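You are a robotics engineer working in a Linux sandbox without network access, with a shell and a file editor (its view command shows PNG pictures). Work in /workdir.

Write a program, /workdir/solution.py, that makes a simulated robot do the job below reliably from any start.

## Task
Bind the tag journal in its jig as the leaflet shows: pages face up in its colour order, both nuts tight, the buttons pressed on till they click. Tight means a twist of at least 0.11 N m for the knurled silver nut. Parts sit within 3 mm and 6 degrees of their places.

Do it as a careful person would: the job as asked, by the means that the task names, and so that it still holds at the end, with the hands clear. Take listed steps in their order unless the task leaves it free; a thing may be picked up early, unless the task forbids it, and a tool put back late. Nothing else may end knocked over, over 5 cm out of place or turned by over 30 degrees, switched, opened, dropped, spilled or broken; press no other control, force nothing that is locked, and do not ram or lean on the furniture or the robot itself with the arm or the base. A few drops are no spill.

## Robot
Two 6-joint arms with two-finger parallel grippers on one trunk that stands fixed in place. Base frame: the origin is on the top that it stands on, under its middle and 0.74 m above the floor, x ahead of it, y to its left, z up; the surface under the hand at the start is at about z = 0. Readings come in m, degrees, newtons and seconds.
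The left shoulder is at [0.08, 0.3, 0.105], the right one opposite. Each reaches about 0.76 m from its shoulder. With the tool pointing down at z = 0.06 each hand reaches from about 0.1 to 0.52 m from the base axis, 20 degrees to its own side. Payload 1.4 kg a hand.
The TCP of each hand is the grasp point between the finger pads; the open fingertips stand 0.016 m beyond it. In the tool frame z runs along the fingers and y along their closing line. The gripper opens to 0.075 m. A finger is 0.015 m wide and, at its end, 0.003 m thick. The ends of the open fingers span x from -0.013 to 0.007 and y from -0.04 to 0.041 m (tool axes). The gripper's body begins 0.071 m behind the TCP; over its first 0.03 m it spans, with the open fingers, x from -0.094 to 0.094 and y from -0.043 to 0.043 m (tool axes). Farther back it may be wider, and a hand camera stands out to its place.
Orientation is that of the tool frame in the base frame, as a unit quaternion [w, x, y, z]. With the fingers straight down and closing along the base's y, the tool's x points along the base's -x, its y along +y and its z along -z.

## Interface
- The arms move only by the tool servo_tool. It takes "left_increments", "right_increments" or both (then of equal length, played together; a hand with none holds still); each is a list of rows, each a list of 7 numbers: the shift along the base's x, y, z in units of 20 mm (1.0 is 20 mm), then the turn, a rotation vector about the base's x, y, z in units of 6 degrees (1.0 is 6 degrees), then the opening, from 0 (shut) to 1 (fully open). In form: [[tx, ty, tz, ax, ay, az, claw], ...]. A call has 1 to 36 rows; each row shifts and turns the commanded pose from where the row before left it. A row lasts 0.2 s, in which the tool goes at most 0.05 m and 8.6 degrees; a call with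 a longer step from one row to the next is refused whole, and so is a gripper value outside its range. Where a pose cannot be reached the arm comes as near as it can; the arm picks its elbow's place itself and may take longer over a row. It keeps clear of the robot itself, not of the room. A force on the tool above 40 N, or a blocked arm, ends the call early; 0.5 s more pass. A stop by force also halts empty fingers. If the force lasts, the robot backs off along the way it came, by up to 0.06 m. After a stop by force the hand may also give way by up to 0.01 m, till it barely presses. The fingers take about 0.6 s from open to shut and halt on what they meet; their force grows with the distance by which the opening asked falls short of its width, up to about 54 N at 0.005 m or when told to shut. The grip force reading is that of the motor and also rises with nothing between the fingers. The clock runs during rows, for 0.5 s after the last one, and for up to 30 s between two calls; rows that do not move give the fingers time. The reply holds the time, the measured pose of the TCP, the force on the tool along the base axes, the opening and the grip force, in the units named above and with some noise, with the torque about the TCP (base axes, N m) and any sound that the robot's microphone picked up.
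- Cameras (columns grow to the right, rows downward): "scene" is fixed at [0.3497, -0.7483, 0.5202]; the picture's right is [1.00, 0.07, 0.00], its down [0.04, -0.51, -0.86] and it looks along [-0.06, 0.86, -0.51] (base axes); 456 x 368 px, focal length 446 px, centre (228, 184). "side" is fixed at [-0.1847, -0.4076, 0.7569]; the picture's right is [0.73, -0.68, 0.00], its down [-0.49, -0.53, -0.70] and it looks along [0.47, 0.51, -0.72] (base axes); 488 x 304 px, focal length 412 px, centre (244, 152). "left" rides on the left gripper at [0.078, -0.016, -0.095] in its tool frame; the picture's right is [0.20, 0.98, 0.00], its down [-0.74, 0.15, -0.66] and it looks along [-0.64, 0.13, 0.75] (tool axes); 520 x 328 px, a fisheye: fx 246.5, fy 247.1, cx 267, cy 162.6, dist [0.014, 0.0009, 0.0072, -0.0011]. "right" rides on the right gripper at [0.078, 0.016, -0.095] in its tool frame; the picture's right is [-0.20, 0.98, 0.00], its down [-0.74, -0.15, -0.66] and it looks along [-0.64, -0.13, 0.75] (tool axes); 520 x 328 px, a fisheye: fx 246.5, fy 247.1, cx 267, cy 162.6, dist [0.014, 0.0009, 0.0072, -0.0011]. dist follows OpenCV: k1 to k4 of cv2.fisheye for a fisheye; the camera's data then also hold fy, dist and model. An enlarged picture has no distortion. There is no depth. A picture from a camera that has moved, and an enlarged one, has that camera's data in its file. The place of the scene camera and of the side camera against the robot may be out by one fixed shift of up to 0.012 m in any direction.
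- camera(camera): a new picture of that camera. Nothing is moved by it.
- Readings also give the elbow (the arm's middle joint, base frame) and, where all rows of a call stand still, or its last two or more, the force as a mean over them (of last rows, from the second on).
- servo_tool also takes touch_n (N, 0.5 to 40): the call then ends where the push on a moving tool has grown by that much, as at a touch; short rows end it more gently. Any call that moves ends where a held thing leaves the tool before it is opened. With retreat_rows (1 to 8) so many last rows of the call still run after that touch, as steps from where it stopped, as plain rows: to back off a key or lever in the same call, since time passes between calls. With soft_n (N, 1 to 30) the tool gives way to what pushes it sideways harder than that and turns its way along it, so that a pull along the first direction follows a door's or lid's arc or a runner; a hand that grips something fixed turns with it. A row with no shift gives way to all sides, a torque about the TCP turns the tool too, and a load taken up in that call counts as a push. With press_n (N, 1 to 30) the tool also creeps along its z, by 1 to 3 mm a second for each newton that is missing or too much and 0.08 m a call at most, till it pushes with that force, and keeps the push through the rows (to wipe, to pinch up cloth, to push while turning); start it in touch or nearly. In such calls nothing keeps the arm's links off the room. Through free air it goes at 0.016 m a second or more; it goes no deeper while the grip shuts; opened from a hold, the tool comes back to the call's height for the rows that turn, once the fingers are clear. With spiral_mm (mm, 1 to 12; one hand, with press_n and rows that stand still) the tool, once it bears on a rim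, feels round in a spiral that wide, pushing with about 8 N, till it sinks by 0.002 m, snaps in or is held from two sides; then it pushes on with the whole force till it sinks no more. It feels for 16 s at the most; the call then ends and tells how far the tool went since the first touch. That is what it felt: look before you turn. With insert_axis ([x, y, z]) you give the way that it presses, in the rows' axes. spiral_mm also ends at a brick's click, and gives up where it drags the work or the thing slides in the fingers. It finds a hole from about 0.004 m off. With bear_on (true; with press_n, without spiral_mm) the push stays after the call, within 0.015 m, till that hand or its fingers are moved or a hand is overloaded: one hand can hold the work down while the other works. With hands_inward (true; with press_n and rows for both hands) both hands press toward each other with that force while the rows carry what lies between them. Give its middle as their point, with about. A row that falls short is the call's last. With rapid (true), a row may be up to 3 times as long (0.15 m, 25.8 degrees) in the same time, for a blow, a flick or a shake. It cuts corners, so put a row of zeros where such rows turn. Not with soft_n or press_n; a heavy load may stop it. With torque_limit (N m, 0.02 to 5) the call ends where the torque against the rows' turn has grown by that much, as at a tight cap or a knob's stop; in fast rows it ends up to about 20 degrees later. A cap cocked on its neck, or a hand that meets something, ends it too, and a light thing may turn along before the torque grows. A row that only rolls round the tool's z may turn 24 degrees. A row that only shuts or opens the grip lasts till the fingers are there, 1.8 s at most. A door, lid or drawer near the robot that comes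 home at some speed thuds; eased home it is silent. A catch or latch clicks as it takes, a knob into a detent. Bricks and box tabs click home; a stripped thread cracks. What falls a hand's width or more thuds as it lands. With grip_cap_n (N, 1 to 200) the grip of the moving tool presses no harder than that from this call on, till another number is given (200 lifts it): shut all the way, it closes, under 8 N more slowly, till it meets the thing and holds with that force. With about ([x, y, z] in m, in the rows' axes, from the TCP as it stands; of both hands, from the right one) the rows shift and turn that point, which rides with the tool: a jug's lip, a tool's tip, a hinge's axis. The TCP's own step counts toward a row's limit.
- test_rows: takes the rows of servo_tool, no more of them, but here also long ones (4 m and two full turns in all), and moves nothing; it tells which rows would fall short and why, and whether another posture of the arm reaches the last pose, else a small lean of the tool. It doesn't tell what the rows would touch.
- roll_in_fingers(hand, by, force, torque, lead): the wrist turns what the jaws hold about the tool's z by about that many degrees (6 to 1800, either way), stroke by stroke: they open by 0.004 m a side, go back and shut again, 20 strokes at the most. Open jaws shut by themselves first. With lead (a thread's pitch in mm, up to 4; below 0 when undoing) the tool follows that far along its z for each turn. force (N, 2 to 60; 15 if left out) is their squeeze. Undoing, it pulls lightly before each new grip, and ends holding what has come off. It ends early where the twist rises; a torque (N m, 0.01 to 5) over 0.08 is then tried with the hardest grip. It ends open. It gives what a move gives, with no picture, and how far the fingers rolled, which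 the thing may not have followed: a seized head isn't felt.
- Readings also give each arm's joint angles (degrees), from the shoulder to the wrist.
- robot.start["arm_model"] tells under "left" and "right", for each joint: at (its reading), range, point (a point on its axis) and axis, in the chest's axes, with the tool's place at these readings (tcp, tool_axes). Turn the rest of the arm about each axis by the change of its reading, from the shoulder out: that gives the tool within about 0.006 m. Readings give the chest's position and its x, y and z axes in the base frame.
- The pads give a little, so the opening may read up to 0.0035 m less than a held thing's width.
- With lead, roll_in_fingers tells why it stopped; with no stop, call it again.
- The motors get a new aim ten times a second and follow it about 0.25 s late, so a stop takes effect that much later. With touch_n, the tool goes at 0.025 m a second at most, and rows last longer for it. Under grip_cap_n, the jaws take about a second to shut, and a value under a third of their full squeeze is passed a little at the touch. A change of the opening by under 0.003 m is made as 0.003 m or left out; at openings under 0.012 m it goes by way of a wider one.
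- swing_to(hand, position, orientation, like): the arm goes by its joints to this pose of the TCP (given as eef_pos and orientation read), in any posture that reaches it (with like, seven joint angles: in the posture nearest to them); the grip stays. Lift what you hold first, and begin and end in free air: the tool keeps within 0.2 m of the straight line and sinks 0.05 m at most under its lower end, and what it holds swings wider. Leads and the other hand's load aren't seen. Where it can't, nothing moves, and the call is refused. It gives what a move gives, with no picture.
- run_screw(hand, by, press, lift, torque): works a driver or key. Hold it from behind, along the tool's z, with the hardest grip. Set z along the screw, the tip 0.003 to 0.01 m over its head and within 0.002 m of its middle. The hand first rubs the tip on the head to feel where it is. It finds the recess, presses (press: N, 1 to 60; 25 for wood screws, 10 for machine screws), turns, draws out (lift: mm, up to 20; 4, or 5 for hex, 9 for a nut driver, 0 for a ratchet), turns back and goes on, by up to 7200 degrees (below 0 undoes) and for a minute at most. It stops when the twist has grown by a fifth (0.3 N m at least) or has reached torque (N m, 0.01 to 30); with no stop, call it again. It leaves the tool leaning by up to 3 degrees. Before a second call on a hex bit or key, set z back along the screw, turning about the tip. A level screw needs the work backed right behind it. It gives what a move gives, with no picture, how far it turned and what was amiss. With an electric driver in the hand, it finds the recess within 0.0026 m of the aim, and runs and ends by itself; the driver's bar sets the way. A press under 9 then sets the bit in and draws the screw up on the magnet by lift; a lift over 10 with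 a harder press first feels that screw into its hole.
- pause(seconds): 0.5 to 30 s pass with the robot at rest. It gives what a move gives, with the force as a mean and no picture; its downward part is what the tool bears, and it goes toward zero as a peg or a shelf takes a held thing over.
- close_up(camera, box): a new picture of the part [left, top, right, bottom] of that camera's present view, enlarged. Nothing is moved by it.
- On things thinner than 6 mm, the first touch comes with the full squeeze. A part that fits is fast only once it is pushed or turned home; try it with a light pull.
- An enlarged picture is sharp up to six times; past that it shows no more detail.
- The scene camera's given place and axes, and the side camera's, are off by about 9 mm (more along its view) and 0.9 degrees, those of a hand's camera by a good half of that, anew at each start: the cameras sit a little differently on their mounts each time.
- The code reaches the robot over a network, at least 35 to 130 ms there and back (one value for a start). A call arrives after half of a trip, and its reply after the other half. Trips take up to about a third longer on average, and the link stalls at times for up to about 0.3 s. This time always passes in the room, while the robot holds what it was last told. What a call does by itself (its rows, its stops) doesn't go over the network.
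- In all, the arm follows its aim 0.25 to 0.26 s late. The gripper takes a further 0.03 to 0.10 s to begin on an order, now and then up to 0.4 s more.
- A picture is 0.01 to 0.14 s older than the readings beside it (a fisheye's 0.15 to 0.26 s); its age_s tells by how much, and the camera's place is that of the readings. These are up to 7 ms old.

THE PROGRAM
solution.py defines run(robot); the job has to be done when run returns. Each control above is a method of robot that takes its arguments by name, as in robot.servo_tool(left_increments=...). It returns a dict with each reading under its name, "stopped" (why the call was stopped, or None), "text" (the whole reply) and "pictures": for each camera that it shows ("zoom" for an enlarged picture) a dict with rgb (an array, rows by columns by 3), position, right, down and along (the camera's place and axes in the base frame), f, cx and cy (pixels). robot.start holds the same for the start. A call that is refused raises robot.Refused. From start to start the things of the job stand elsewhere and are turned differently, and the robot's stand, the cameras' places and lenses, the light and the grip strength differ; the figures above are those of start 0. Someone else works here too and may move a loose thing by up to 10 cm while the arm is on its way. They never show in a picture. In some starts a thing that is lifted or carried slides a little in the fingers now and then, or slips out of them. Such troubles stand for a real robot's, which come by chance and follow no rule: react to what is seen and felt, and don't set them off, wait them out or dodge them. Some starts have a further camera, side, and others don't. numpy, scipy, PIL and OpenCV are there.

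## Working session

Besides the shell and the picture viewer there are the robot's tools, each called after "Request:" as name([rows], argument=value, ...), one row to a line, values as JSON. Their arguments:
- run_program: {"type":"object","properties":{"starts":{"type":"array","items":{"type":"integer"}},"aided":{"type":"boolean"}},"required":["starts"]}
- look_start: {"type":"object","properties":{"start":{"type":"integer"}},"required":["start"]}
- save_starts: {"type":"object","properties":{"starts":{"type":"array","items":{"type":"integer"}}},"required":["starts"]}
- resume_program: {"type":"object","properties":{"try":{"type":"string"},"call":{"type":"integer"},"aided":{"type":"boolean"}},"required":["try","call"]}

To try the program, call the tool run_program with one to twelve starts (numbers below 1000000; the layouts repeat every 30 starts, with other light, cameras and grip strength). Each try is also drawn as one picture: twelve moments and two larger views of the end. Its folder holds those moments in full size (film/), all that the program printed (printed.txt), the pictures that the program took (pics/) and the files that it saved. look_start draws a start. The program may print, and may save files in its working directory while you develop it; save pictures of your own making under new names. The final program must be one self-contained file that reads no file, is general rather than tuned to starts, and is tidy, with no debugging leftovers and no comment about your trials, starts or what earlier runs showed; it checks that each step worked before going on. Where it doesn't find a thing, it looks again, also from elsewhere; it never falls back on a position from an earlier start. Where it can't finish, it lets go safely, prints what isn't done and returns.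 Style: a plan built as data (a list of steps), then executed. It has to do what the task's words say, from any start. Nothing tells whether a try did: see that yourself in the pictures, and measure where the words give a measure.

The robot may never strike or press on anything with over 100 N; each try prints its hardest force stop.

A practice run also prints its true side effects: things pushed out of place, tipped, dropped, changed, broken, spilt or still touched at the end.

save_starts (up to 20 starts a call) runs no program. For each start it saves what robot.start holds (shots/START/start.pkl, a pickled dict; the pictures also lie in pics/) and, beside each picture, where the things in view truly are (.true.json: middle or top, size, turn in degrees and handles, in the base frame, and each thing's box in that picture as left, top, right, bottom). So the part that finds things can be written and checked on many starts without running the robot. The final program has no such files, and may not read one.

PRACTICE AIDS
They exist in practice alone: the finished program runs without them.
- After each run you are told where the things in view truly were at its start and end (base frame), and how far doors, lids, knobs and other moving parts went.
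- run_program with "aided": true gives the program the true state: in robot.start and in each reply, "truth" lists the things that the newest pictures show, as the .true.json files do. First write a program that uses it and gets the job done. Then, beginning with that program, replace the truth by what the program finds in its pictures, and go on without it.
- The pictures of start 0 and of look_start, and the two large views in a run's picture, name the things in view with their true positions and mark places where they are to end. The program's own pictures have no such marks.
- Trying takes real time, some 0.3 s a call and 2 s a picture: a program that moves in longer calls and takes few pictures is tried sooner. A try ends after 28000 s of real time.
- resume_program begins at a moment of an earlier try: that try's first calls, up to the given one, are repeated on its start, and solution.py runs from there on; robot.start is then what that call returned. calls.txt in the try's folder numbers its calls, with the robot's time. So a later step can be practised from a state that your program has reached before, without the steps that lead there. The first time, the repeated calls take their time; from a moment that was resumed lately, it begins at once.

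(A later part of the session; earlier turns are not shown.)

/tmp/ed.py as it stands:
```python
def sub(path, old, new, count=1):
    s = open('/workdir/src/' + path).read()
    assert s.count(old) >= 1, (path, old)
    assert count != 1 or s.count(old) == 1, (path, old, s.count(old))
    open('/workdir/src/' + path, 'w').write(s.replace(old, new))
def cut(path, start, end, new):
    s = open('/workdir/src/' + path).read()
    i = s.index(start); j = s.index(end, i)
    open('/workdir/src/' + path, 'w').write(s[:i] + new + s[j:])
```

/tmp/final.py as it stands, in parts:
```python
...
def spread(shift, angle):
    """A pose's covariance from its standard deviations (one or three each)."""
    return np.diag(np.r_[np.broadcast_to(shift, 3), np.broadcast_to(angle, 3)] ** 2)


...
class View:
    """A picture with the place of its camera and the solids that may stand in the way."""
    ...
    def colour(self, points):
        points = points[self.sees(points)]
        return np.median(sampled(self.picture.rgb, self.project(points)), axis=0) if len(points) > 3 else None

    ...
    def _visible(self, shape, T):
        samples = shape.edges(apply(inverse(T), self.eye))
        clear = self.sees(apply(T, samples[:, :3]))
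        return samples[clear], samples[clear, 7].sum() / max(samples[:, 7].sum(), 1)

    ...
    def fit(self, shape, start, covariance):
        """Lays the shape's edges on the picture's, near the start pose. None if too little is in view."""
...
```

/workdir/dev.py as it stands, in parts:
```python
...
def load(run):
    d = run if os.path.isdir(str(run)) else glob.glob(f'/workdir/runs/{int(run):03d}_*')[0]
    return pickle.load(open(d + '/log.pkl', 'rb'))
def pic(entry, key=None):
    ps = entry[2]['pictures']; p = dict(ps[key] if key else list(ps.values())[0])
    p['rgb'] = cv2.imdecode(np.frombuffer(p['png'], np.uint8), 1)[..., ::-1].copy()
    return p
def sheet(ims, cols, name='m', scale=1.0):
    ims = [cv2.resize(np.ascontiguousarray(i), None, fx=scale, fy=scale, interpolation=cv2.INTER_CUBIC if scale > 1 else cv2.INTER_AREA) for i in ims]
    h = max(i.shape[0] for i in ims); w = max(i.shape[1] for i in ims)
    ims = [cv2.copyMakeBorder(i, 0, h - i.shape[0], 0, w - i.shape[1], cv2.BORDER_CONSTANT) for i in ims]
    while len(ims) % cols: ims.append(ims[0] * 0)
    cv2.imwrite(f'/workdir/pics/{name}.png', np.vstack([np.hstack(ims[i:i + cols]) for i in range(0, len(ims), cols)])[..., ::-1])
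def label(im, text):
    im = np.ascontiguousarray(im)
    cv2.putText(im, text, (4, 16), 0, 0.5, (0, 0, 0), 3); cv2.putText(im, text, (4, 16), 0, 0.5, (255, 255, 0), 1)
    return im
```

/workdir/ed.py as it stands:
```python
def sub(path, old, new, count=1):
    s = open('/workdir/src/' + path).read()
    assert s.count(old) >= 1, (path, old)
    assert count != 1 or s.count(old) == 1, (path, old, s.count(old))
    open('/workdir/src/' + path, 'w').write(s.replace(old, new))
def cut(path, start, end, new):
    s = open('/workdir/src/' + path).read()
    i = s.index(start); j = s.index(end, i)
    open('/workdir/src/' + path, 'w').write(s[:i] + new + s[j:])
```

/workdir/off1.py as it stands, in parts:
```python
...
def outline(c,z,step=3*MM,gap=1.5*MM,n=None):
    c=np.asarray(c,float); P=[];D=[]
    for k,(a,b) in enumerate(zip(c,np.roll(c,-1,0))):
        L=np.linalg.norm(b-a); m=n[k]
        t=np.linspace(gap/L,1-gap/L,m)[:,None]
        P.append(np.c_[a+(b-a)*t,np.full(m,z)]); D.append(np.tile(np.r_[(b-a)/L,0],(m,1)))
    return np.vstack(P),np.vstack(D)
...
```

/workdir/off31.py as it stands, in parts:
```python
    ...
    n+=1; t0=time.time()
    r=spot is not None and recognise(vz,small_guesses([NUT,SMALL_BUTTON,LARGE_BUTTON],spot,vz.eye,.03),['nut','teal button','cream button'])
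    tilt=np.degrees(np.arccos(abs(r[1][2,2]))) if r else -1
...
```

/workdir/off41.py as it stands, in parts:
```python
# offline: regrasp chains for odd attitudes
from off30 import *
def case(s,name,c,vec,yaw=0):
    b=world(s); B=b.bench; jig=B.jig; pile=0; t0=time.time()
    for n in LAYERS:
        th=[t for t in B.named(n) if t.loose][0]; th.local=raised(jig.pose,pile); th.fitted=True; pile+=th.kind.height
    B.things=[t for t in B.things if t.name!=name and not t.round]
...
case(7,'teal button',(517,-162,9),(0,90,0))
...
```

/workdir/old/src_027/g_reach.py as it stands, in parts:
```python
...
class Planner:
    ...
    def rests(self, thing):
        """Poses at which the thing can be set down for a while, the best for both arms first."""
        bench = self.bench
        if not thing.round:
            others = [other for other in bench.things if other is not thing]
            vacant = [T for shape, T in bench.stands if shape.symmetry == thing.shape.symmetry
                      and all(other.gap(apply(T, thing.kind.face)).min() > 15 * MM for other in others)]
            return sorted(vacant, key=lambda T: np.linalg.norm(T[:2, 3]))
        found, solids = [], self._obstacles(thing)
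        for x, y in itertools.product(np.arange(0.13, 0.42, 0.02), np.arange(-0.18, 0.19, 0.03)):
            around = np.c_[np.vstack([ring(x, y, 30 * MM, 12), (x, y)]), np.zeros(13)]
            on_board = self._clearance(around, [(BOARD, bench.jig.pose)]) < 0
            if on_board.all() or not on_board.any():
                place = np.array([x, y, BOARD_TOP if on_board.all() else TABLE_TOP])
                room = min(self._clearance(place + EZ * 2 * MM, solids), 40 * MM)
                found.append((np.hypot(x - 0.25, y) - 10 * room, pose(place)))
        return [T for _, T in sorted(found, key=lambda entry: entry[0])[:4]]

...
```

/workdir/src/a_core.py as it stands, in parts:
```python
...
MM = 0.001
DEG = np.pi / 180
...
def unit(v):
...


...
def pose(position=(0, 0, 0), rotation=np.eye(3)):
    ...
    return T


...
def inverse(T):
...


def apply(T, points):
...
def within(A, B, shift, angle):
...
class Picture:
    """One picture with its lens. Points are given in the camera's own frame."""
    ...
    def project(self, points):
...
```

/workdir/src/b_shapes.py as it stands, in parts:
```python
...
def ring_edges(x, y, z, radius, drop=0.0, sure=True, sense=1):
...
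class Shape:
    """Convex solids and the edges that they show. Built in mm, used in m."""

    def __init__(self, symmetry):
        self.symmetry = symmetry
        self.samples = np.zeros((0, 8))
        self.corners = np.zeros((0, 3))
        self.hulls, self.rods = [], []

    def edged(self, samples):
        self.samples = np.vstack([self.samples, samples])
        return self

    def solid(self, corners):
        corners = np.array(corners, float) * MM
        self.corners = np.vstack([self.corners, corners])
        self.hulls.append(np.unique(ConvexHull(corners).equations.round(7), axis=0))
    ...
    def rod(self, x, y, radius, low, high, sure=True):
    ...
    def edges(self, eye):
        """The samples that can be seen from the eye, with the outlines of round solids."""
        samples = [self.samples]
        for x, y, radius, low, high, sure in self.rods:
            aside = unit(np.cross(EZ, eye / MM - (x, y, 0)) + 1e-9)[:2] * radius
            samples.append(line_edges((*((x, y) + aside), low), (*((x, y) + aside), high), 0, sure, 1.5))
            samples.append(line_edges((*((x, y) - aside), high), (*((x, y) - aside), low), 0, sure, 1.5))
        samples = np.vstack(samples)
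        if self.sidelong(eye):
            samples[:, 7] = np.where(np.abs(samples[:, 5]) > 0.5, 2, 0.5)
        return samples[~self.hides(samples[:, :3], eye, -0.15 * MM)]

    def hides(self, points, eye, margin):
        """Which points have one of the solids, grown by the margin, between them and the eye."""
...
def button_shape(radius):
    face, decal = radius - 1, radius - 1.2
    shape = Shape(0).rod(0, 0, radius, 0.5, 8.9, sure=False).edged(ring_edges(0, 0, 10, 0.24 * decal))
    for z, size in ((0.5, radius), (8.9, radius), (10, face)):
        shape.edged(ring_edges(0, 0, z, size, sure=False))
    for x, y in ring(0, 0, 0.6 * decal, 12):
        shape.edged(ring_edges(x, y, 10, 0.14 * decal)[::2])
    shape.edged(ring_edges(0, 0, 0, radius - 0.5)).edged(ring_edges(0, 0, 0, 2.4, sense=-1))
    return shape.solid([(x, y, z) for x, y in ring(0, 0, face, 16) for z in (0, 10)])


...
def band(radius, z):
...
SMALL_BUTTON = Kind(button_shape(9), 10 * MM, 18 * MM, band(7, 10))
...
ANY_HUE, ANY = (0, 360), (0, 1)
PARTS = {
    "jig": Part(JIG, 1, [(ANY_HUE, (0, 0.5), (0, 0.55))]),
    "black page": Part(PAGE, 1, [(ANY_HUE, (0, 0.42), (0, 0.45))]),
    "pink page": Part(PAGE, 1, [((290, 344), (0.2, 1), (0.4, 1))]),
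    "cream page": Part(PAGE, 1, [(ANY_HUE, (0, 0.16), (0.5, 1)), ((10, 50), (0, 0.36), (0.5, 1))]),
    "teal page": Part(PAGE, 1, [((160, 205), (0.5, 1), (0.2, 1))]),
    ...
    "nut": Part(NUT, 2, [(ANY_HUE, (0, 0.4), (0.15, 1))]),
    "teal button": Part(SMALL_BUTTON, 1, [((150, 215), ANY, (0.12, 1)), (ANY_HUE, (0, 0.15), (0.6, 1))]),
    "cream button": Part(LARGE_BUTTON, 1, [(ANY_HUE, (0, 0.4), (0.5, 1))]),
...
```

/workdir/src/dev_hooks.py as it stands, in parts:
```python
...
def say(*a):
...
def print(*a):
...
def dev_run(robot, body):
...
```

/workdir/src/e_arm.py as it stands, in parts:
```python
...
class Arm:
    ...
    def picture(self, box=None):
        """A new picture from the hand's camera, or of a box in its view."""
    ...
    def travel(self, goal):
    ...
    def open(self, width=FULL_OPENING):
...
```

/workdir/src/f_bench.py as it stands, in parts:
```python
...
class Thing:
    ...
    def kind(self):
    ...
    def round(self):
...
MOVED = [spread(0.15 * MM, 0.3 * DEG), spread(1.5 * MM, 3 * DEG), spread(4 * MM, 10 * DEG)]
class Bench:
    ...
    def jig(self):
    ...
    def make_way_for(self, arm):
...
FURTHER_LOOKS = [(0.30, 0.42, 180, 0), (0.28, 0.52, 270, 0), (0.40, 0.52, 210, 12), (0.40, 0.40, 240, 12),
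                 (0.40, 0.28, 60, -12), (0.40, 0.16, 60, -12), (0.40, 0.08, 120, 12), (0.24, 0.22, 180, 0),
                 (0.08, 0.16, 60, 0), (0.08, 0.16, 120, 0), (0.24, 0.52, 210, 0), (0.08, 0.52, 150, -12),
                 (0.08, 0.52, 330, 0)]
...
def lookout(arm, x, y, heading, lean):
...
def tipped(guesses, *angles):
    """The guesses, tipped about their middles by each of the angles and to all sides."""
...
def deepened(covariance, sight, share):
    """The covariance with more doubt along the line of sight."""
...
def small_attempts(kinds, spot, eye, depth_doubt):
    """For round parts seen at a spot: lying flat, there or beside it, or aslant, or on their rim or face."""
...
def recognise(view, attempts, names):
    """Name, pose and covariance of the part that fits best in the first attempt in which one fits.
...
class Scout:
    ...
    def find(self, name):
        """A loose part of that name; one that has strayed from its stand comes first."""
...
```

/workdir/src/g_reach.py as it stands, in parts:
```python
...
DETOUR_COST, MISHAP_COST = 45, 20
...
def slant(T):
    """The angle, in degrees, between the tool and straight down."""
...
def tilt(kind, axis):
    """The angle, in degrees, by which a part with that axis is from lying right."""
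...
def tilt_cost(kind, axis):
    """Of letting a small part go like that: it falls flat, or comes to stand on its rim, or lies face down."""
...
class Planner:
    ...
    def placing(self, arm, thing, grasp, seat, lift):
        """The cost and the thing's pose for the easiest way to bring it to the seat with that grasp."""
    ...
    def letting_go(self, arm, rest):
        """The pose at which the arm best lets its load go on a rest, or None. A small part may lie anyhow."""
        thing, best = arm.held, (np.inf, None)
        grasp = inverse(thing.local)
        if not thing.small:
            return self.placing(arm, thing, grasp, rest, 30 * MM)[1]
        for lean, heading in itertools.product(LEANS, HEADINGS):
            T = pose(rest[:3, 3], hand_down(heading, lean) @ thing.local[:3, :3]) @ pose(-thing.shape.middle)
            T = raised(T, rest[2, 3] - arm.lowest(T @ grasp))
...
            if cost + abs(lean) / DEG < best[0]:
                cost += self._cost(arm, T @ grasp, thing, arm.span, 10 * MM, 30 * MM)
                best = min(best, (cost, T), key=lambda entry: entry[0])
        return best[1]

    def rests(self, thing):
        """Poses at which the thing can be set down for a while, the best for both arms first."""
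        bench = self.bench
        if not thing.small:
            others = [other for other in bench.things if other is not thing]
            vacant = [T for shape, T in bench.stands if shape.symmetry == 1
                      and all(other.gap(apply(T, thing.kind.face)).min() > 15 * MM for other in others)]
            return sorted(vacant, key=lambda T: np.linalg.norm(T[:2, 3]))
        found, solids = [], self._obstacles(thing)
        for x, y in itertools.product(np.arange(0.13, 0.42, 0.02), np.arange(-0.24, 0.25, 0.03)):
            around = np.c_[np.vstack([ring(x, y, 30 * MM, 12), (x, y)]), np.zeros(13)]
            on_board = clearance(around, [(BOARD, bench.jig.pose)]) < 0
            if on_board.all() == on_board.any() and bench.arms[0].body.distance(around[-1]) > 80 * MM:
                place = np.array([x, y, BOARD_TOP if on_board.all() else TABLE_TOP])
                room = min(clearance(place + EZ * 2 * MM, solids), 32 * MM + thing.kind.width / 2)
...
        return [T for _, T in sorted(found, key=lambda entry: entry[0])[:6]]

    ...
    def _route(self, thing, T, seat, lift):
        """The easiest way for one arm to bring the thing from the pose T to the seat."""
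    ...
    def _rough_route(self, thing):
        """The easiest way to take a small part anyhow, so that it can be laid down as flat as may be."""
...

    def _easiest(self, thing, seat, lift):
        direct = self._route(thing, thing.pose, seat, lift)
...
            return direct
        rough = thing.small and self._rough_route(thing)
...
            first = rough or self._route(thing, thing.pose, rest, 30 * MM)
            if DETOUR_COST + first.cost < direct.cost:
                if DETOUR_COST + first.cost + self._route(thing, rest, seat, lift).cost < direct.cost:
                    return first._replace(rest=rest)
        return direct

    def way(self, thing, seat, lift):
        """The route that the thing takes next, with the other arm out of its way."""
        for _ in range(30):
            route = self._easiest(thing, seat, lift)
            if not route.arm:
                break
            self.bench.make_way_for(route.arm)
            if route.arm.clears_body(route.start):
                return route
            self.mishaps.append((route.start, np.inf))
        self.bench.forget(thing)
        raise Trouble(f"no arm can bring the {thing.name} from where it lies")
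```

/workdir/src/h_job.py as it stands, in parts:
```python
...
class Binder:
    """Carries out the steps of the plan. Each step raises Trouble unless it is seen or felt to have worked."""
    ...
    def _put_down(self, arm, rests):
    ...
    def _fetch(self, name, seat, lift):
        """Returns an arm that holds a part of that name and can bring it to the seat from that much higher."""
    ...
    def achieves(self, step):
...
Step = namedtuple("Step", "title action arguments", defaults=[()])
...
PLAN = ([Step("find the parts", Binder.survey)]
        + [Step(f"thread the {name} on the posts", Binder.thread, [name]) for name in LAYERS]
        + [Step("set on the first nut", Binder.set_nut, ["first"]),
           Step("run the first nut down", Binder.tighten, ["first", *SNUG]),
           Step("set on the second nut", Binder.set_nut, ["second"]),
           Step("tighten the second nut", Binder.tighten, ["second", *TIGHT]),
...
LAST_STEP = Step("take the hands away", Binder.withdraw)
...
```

```bash
cd /workdir && cat > e1.py <<'E'
from ed import *
sub('g_reach.py', '''            cost = tilt_cost(thing.kind, T[:3, 2])
''', '''            cost = tilt_cost(thing.kind, T[:3, 2]) + 20 * abs(T[:3, 1] @ rest[:3, 0]) * (not thing.round)
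''')
sub('g_reach.py', '''found.append((np.hypot(x - 0.25, y) - 10 * room, pose(place)))''', '''found.append((np.hypot(x - 0.25, y) - 10 * room, pose(place, bench.jig.pose[:3, :3])))''')
cut('g_reach.py', '    def _easiest(', '    def way(', '''    def _easiest(self, thing, seat, lift):
        direct = self._route(thing, thing.pose, seat, lift)
        rests = self.rests(thing) if direct.cost > DETOUR_COST else []
        rested = tilt(thing.kind, thing.pose[:3, 2]) < 20 and any(within(T, thing.pose, 20 * MM, np.inf) for T in rests)
        if not rests or rested and direct.arm:
            return direct
        rough = thing.small and self._rough_route(thing)
        for rest in rests:
            first = rough or self._route(thing, thing.pose, rest, 30 * MM)
            if DETOUR_COST + first.cost < direct.cost:
                if DETOUR_COST + first.cost + self._route(thing, rest, seat, lift).cost < direct.cost:
                    return first._replace(rest=rest)
        return direct

''')
E
python e1.py && cat > src/test_small.py <<'E'

def _small(robot):
    b = Binder(robot); B = b.bench
    def fetch(b, name, seat):
        arm = b._fetch(name, B.jig.pose @ pose(seat), 20 * MM); th = arm.held
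        c, T = b.planner.placing(arm, th, inverse(th.local), B.jig.pose @ pose(seat), 16 * MM)
        say('FETCHED', name, c, round(slant(inverse(th.local))))
        b._put_down(arm, b.planner.rests(th))
        (th if th in B.things else b.scout.find(name)).fitted = True
    def tour(b):
        for arm, place in itertools.product(B.arms[::-1], FURTHER_LOOKS):
            B.make_way_for(arm)
            with suppress(Trouble): arm.travel(lookout(arm, *place))
            arm.open()
    for st in [PLAN[0]] + [Step('fetch ' + n, fetch, [n, s]) for n, s in (('nut', (0, .018, .044)), ('nut', (0, -.018, .044)), ('teal button', (-.056, 0, .037)), ('cream button', (-.093, 0, .037)))] + [Step('tour', tour), LAST_STEP]:
        if not b.achieves(st): print('FAILED', st.title); b.achieves(Step('free', Binder.free_hands))
def run(robot): dev_run(robot, _small)
E
cat > off42.py <<'E'
# offline: recognition on the zooms of a run near a place: off42.py RUNDIR name x y z
from lib import *
import time
d,name=sys.argv[1:3]; c=np.array(list(map(float,sys.argv[3:6]))); L=load(d); kind=PARTS[name].kind; ims=[]
for i,e in enumerate(L):
    if 'guess' in e[2] and np.linalg.norm(apply(e[2]['guess'],kind.shape.middle)[:2]-c[:2])<.025 and len(ims)<10:
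        v=View(Picture(pic(e)),e[2]['camera'],[]); T=e[2]['guess']; t0=time.time()
        if kind.shape.symmetry==0: A=small_attempts([kind],apply(T,kind.shape.middle),v.eye,.05)
        else: A=[([(kind,T)],spread(np.array([3,3,7])*MM,np.array([7,7,3])*DEG)),(tipped([(kind,T)],22,45,75),deepened(spread(4*MM,10*DEG),T[:3,3]-v.eye,.05))]
        r=recognise(v,A,[name]); im=v.picture.rgb.copy()
        if r:
            for u in v.project(apply(r[1],v._visible(kind.shape,r[1])[0][:,:3])): cv2.circle(im,tuple(map(int,u)),1,(255,0,0),-1)
        print(i,r and ((apply(r[1],kind.shape.middle)/MM).round(),r[1][:3,2].round(2),v.fit(kind.shape,r[1],MOVED[0]).quality.round(2)),f'{time.time()-t0:.1f}s'); ims.append(label(cv2.resize(im,None,fx=.7,fy=.7),str(i)))
sheet(ims,5)
E
python off41.py | grep brass; python off42.py runs/027_start49 "brass bar" .295 -.063 0; python off42.py runs/027_start37 "teal button" .515 -.162 0
```

```text
19 (301, -56, 28) (0, -39, 0) brass ba:l42/32/op34/room105>(0.13,-0.03)s8t1 brass ba:l12/0/op74/room32 2s
0 (280, -330, 17) (0, 90, 0) brass ba:r112/24/op74/room9>(0.13,-0.03)s32t34 brass ba:l13/0/op74/room16 2s
499 (array([298., -62.,  31.]), array([-0.64,  0.02,  0.77]), np.float64(1.0)) 0.8s
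500 (array([298., -62.,  30.]), array([-0.64,  0.01,  0.77]), np.float64(1.0)) 0.7s
509 (array([298., -61.,  29.]), array([-0.62, -0.02,  0.78]), np.float64(1.0)) 0.8s
510 (array([298., -61.,  29.]), array([-0.63, -0.01,  0.77]), np.float64(1.0)) 0.7s
518 (array([298., -60.,  29.]), array([-0.62, -0.01,  0.78]), np.float64(0.99)) 0.7s
534 (array([298., -60.,  28.]), array([-0.63,  0.  ,  0.78]), np.float64(0.99)) 0.8s
537 (array([298., -61.,  29.]), array([-0.65,  0.01,  0.76]), np.float64(0.98)) 0.7s
563 (array([296., -59.,  29.]), array([-0.61, -0.  ,  0.79]), np.float64(0.99)) 0.7s
621 (array([298., -61.,  30.]), array([-0.63, -0.01,  0.77]), np.float64(1.0)) 0.8s
623 (array([298., -61.,  31.]), array([-0.64,  0.02,  0.77]), np.float64(1.0)) 0.8s
73 None 1.8s
134 None 1.8s
1001 None 1.7s
1005 None 1.6s
1151 None 1.6s
1289 (array([ 510., -163.,    8.]), array([ 0.99, -0.02,  0.13]), np.float64(0.8)) 1.6s
1434 None 1.6s
1578 None 1.7s
1582 None 1.7s
```

View /workdir/pics/m.png

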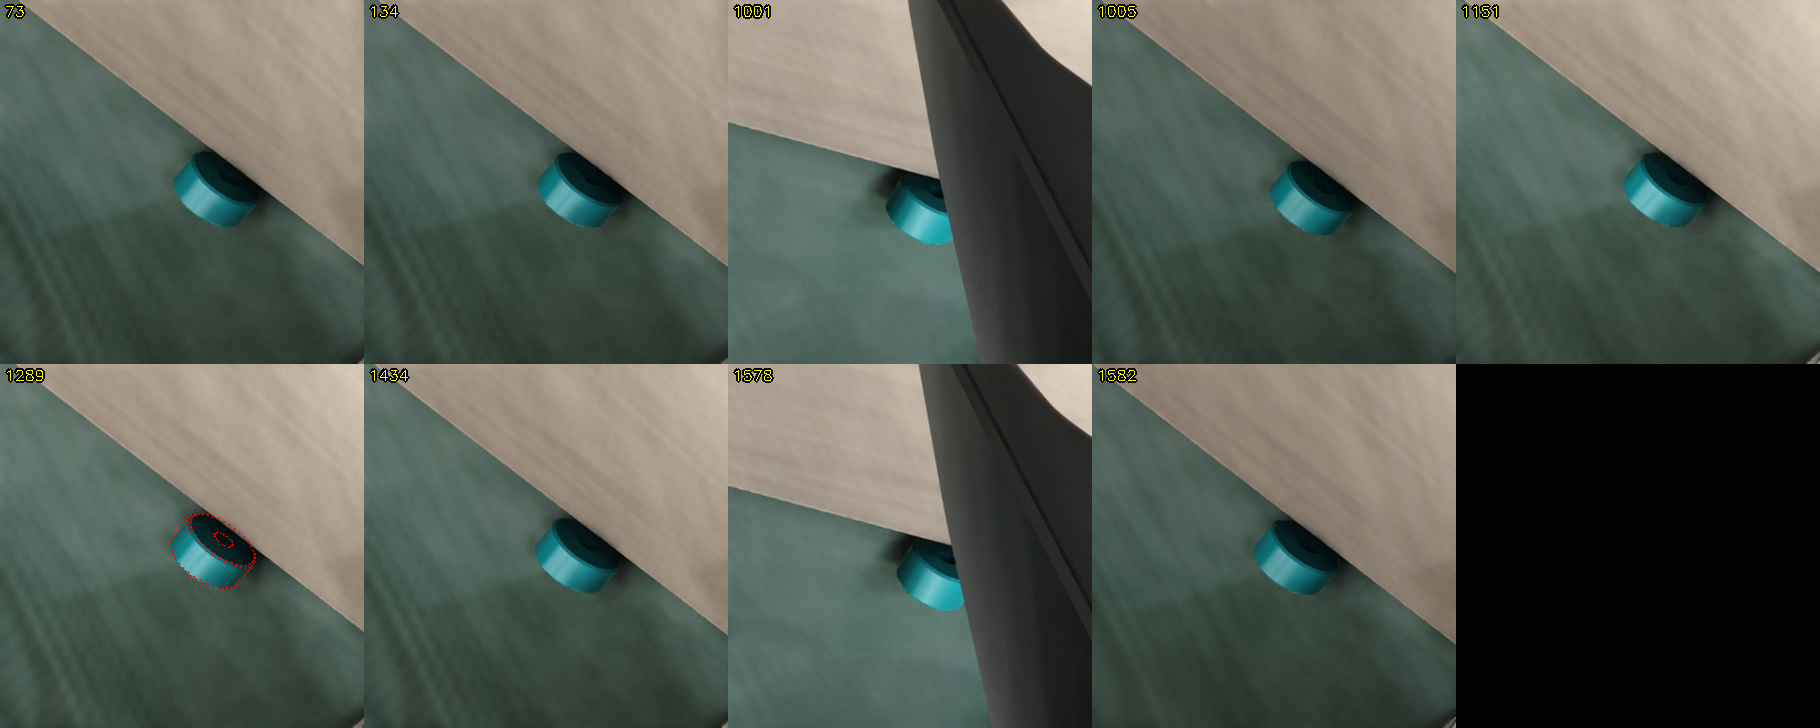

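```bash
cd /workdir && cat > e1.py <<'E'
from ed import *
sub('b_shapes.py', '''            samples[:, 7] = np.where(np.abs(samples[:, 5]) > 0.5, 2, 0.5)
''', '''            samples[:, 7] = np.where(np.abs(samples[:, 5]) > 0.5, 2, 0.5)
        elif self.plain_back and eye[2] < 0:
            samples[:, 7] = 1
''')
sub('b_shapes.py', '''    """Convex solids and the edges that they show. Built in mm, used in m."""

    def __init__(self, symmetry):
        self.symmetry = symmetry
''', '''    """Convex solids and the edges that they show. Built in mm, used in m.

    Symmetry is the number of turns about z that look alike (0: round). A plain back is known by its outline.
    """

    def __init__(self, symmetry, plain_back=False):
        self.symmetry, self.plain_back = symmetry, plain_back
''')
sub('b_shapes.py', '''    shape = Shape(0).rod(0, 0, radius, 0.5, 8.9, sure=False).edged(ring_edges(0, 0, 10, 0.24 * decal))
''', '''    shape = Shape(0, plain_back=True).rod(0, 0, radius, 0.5, 8.9, sure=False).edged(ring_edges(0, 0, 10, 0.24 * decal))
''')
E
python e1.py; python off42.py runs/027_start37 "teal button" .515 -.162 0; sed -i 's/small_guesses/small_attempts/' off31.py; ls runs | grep 008 | tr '\n' ' '; cat build.sh
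```

```text
73 None 2.2s
134 None 2.2s
1001 None 2.2s
1005 None 2.2s
1151 None 2.3s
1289 (array([ 510., -163.,    7.]), array([ 0.99, -0.02,  0.13]), np.float64(0.81)) 2.1s
1434 None 2.1s
1578 None 2.1s
1582 None 2.2s
008_start0 008_start1 008_start16 008_start17 008_start2 008_start21 008_start28 008_start3 008_start4 008_start5 008_start7 008_start9 #!/bin/bash
# usage: build.sh tail.py
cat src/[a-h]_*.py src/dev_rec.py src/dev_hooks.py "$@" > solution.py
python -c "import ast;ast.parse(open('solution.py').read())"
```

```bash
cd /workdir && cat > off37.py <<'E'
from lib import *
L=load('runs/027_start37'); kind=SMALL_BUTTON
for i in (73,134,1005,1289,1434):
    e=L[i]; v=View(Picture(pic(e)),e[2]['camera'],[]); T=e[2]['guess']
    G,cov=small_attempts([kind],apply(T,kind.shape.middle),v.eye,.05)[-1]
    F=sorted([s for s in (v.fit(k.shape,g,cov) for k,g in G) if s],key=lambda s:-s.quality)[:3]
    for s in F: print(i,round(s.quality,2),s.pose[:3,2].round(2),v.colour(apply(s.pose,kind.face*(1,1,0))),v.colour(apply(s.pose,band(1.2,0))),unit(apply(inverse(s.pose),v.eye))[2].round(2))
E
python off37.py
```

```text
73 0.84 [ 0.99 -0.02  0.13] [ 6.  25.  25.5] [ 1. 15. 17.] -0.5
73 0.71 [-0.8   0.01 -0.6 ] [ 17.5 116.5 123. ] [ 91. 166. 171.] 0.04
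73 0.66 [-0.8   0.01 -0.6 ] [ 29.  131.  136.5] [ 78.  160.  166.5] 0.03
134 0.81 [ 0.99 -0.02  0.12] [ 5.  25.  24.5] [ 1.  16.5 16.5] -0.51
134 0.67 [-0.8   0.01 -0.6 ] [ 30.  130.  137.5] [ 84.5 162.5 167.5] 0.03
134 0.55 [-0.36  0.02 -0.93] [ 20.5 112.  118. ] [ 90.5 164.5 169. ] -0.49
1005 0.82 [ 0.99 -0.02  0.12] [ 5.  27.5 28. ] [ 1.  15.  15.5] -0.5
1005 0.69 [-0.81  0.01 -0.59] [ 16.5 114.5 120. ] [ 83.5 154.5 160. ] 0.04
1005 0.63 [-0.81  0.01 -0.59] [ 24.5 115.5 121.5] [ 89.5 158.5 163.5] 0.04
1289 0.82 [ 0.99 -0.02  0.13] [ 6.  30.5 31. ] [ 0.  18.  19.5] -0.5
1289 0.63 [-0.8   0.01 -0.6 ] [ 27.  135.5 142.5] [ 93.  178.  183.5] 0.03
1289 0.61 [-0.35 -0.03 -0.94] [ 22. 119. 126.] [ 98.5 178.  182.5] -0.51
1434 0.81 [ 0.99 -0.01  0.13] [ 6.  29.5 30.5] [ 1.  17.  17.5] -0.5
1434 0.71 [-0.8   0.01 -0.6 ] [ 18.5 125.  132. ] [ 95. 173. 178.] 0.04
1434 0.65 [-0.8   0.01 -0.6 ] [ 31.5 134.5 142.5] [ 84.  168.  173.5] 0.03
```

```bash
cd /workdir && cat > e1.py <<'E'
from ed import *
sub('b_shapes.py', '''[((150, 215), ANY, (0.12, 1)), (ANY_HUE, (0, 0.15), (0.6, 1))]),''', '''[((150, 215), ANY, (0.2, 1)), ((165, 200), (0.55, 1), ANY),
                                          (ANY_HUE, (0, 0.15), (0.6, 1))]),''')
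E
python e1.py; python off31.py 0 1 2 3 4 5 & python off31.py 7 9 16 17 21 28; wait; ./build.sh src/test_small.py
```

```text
28 29
28 31
```

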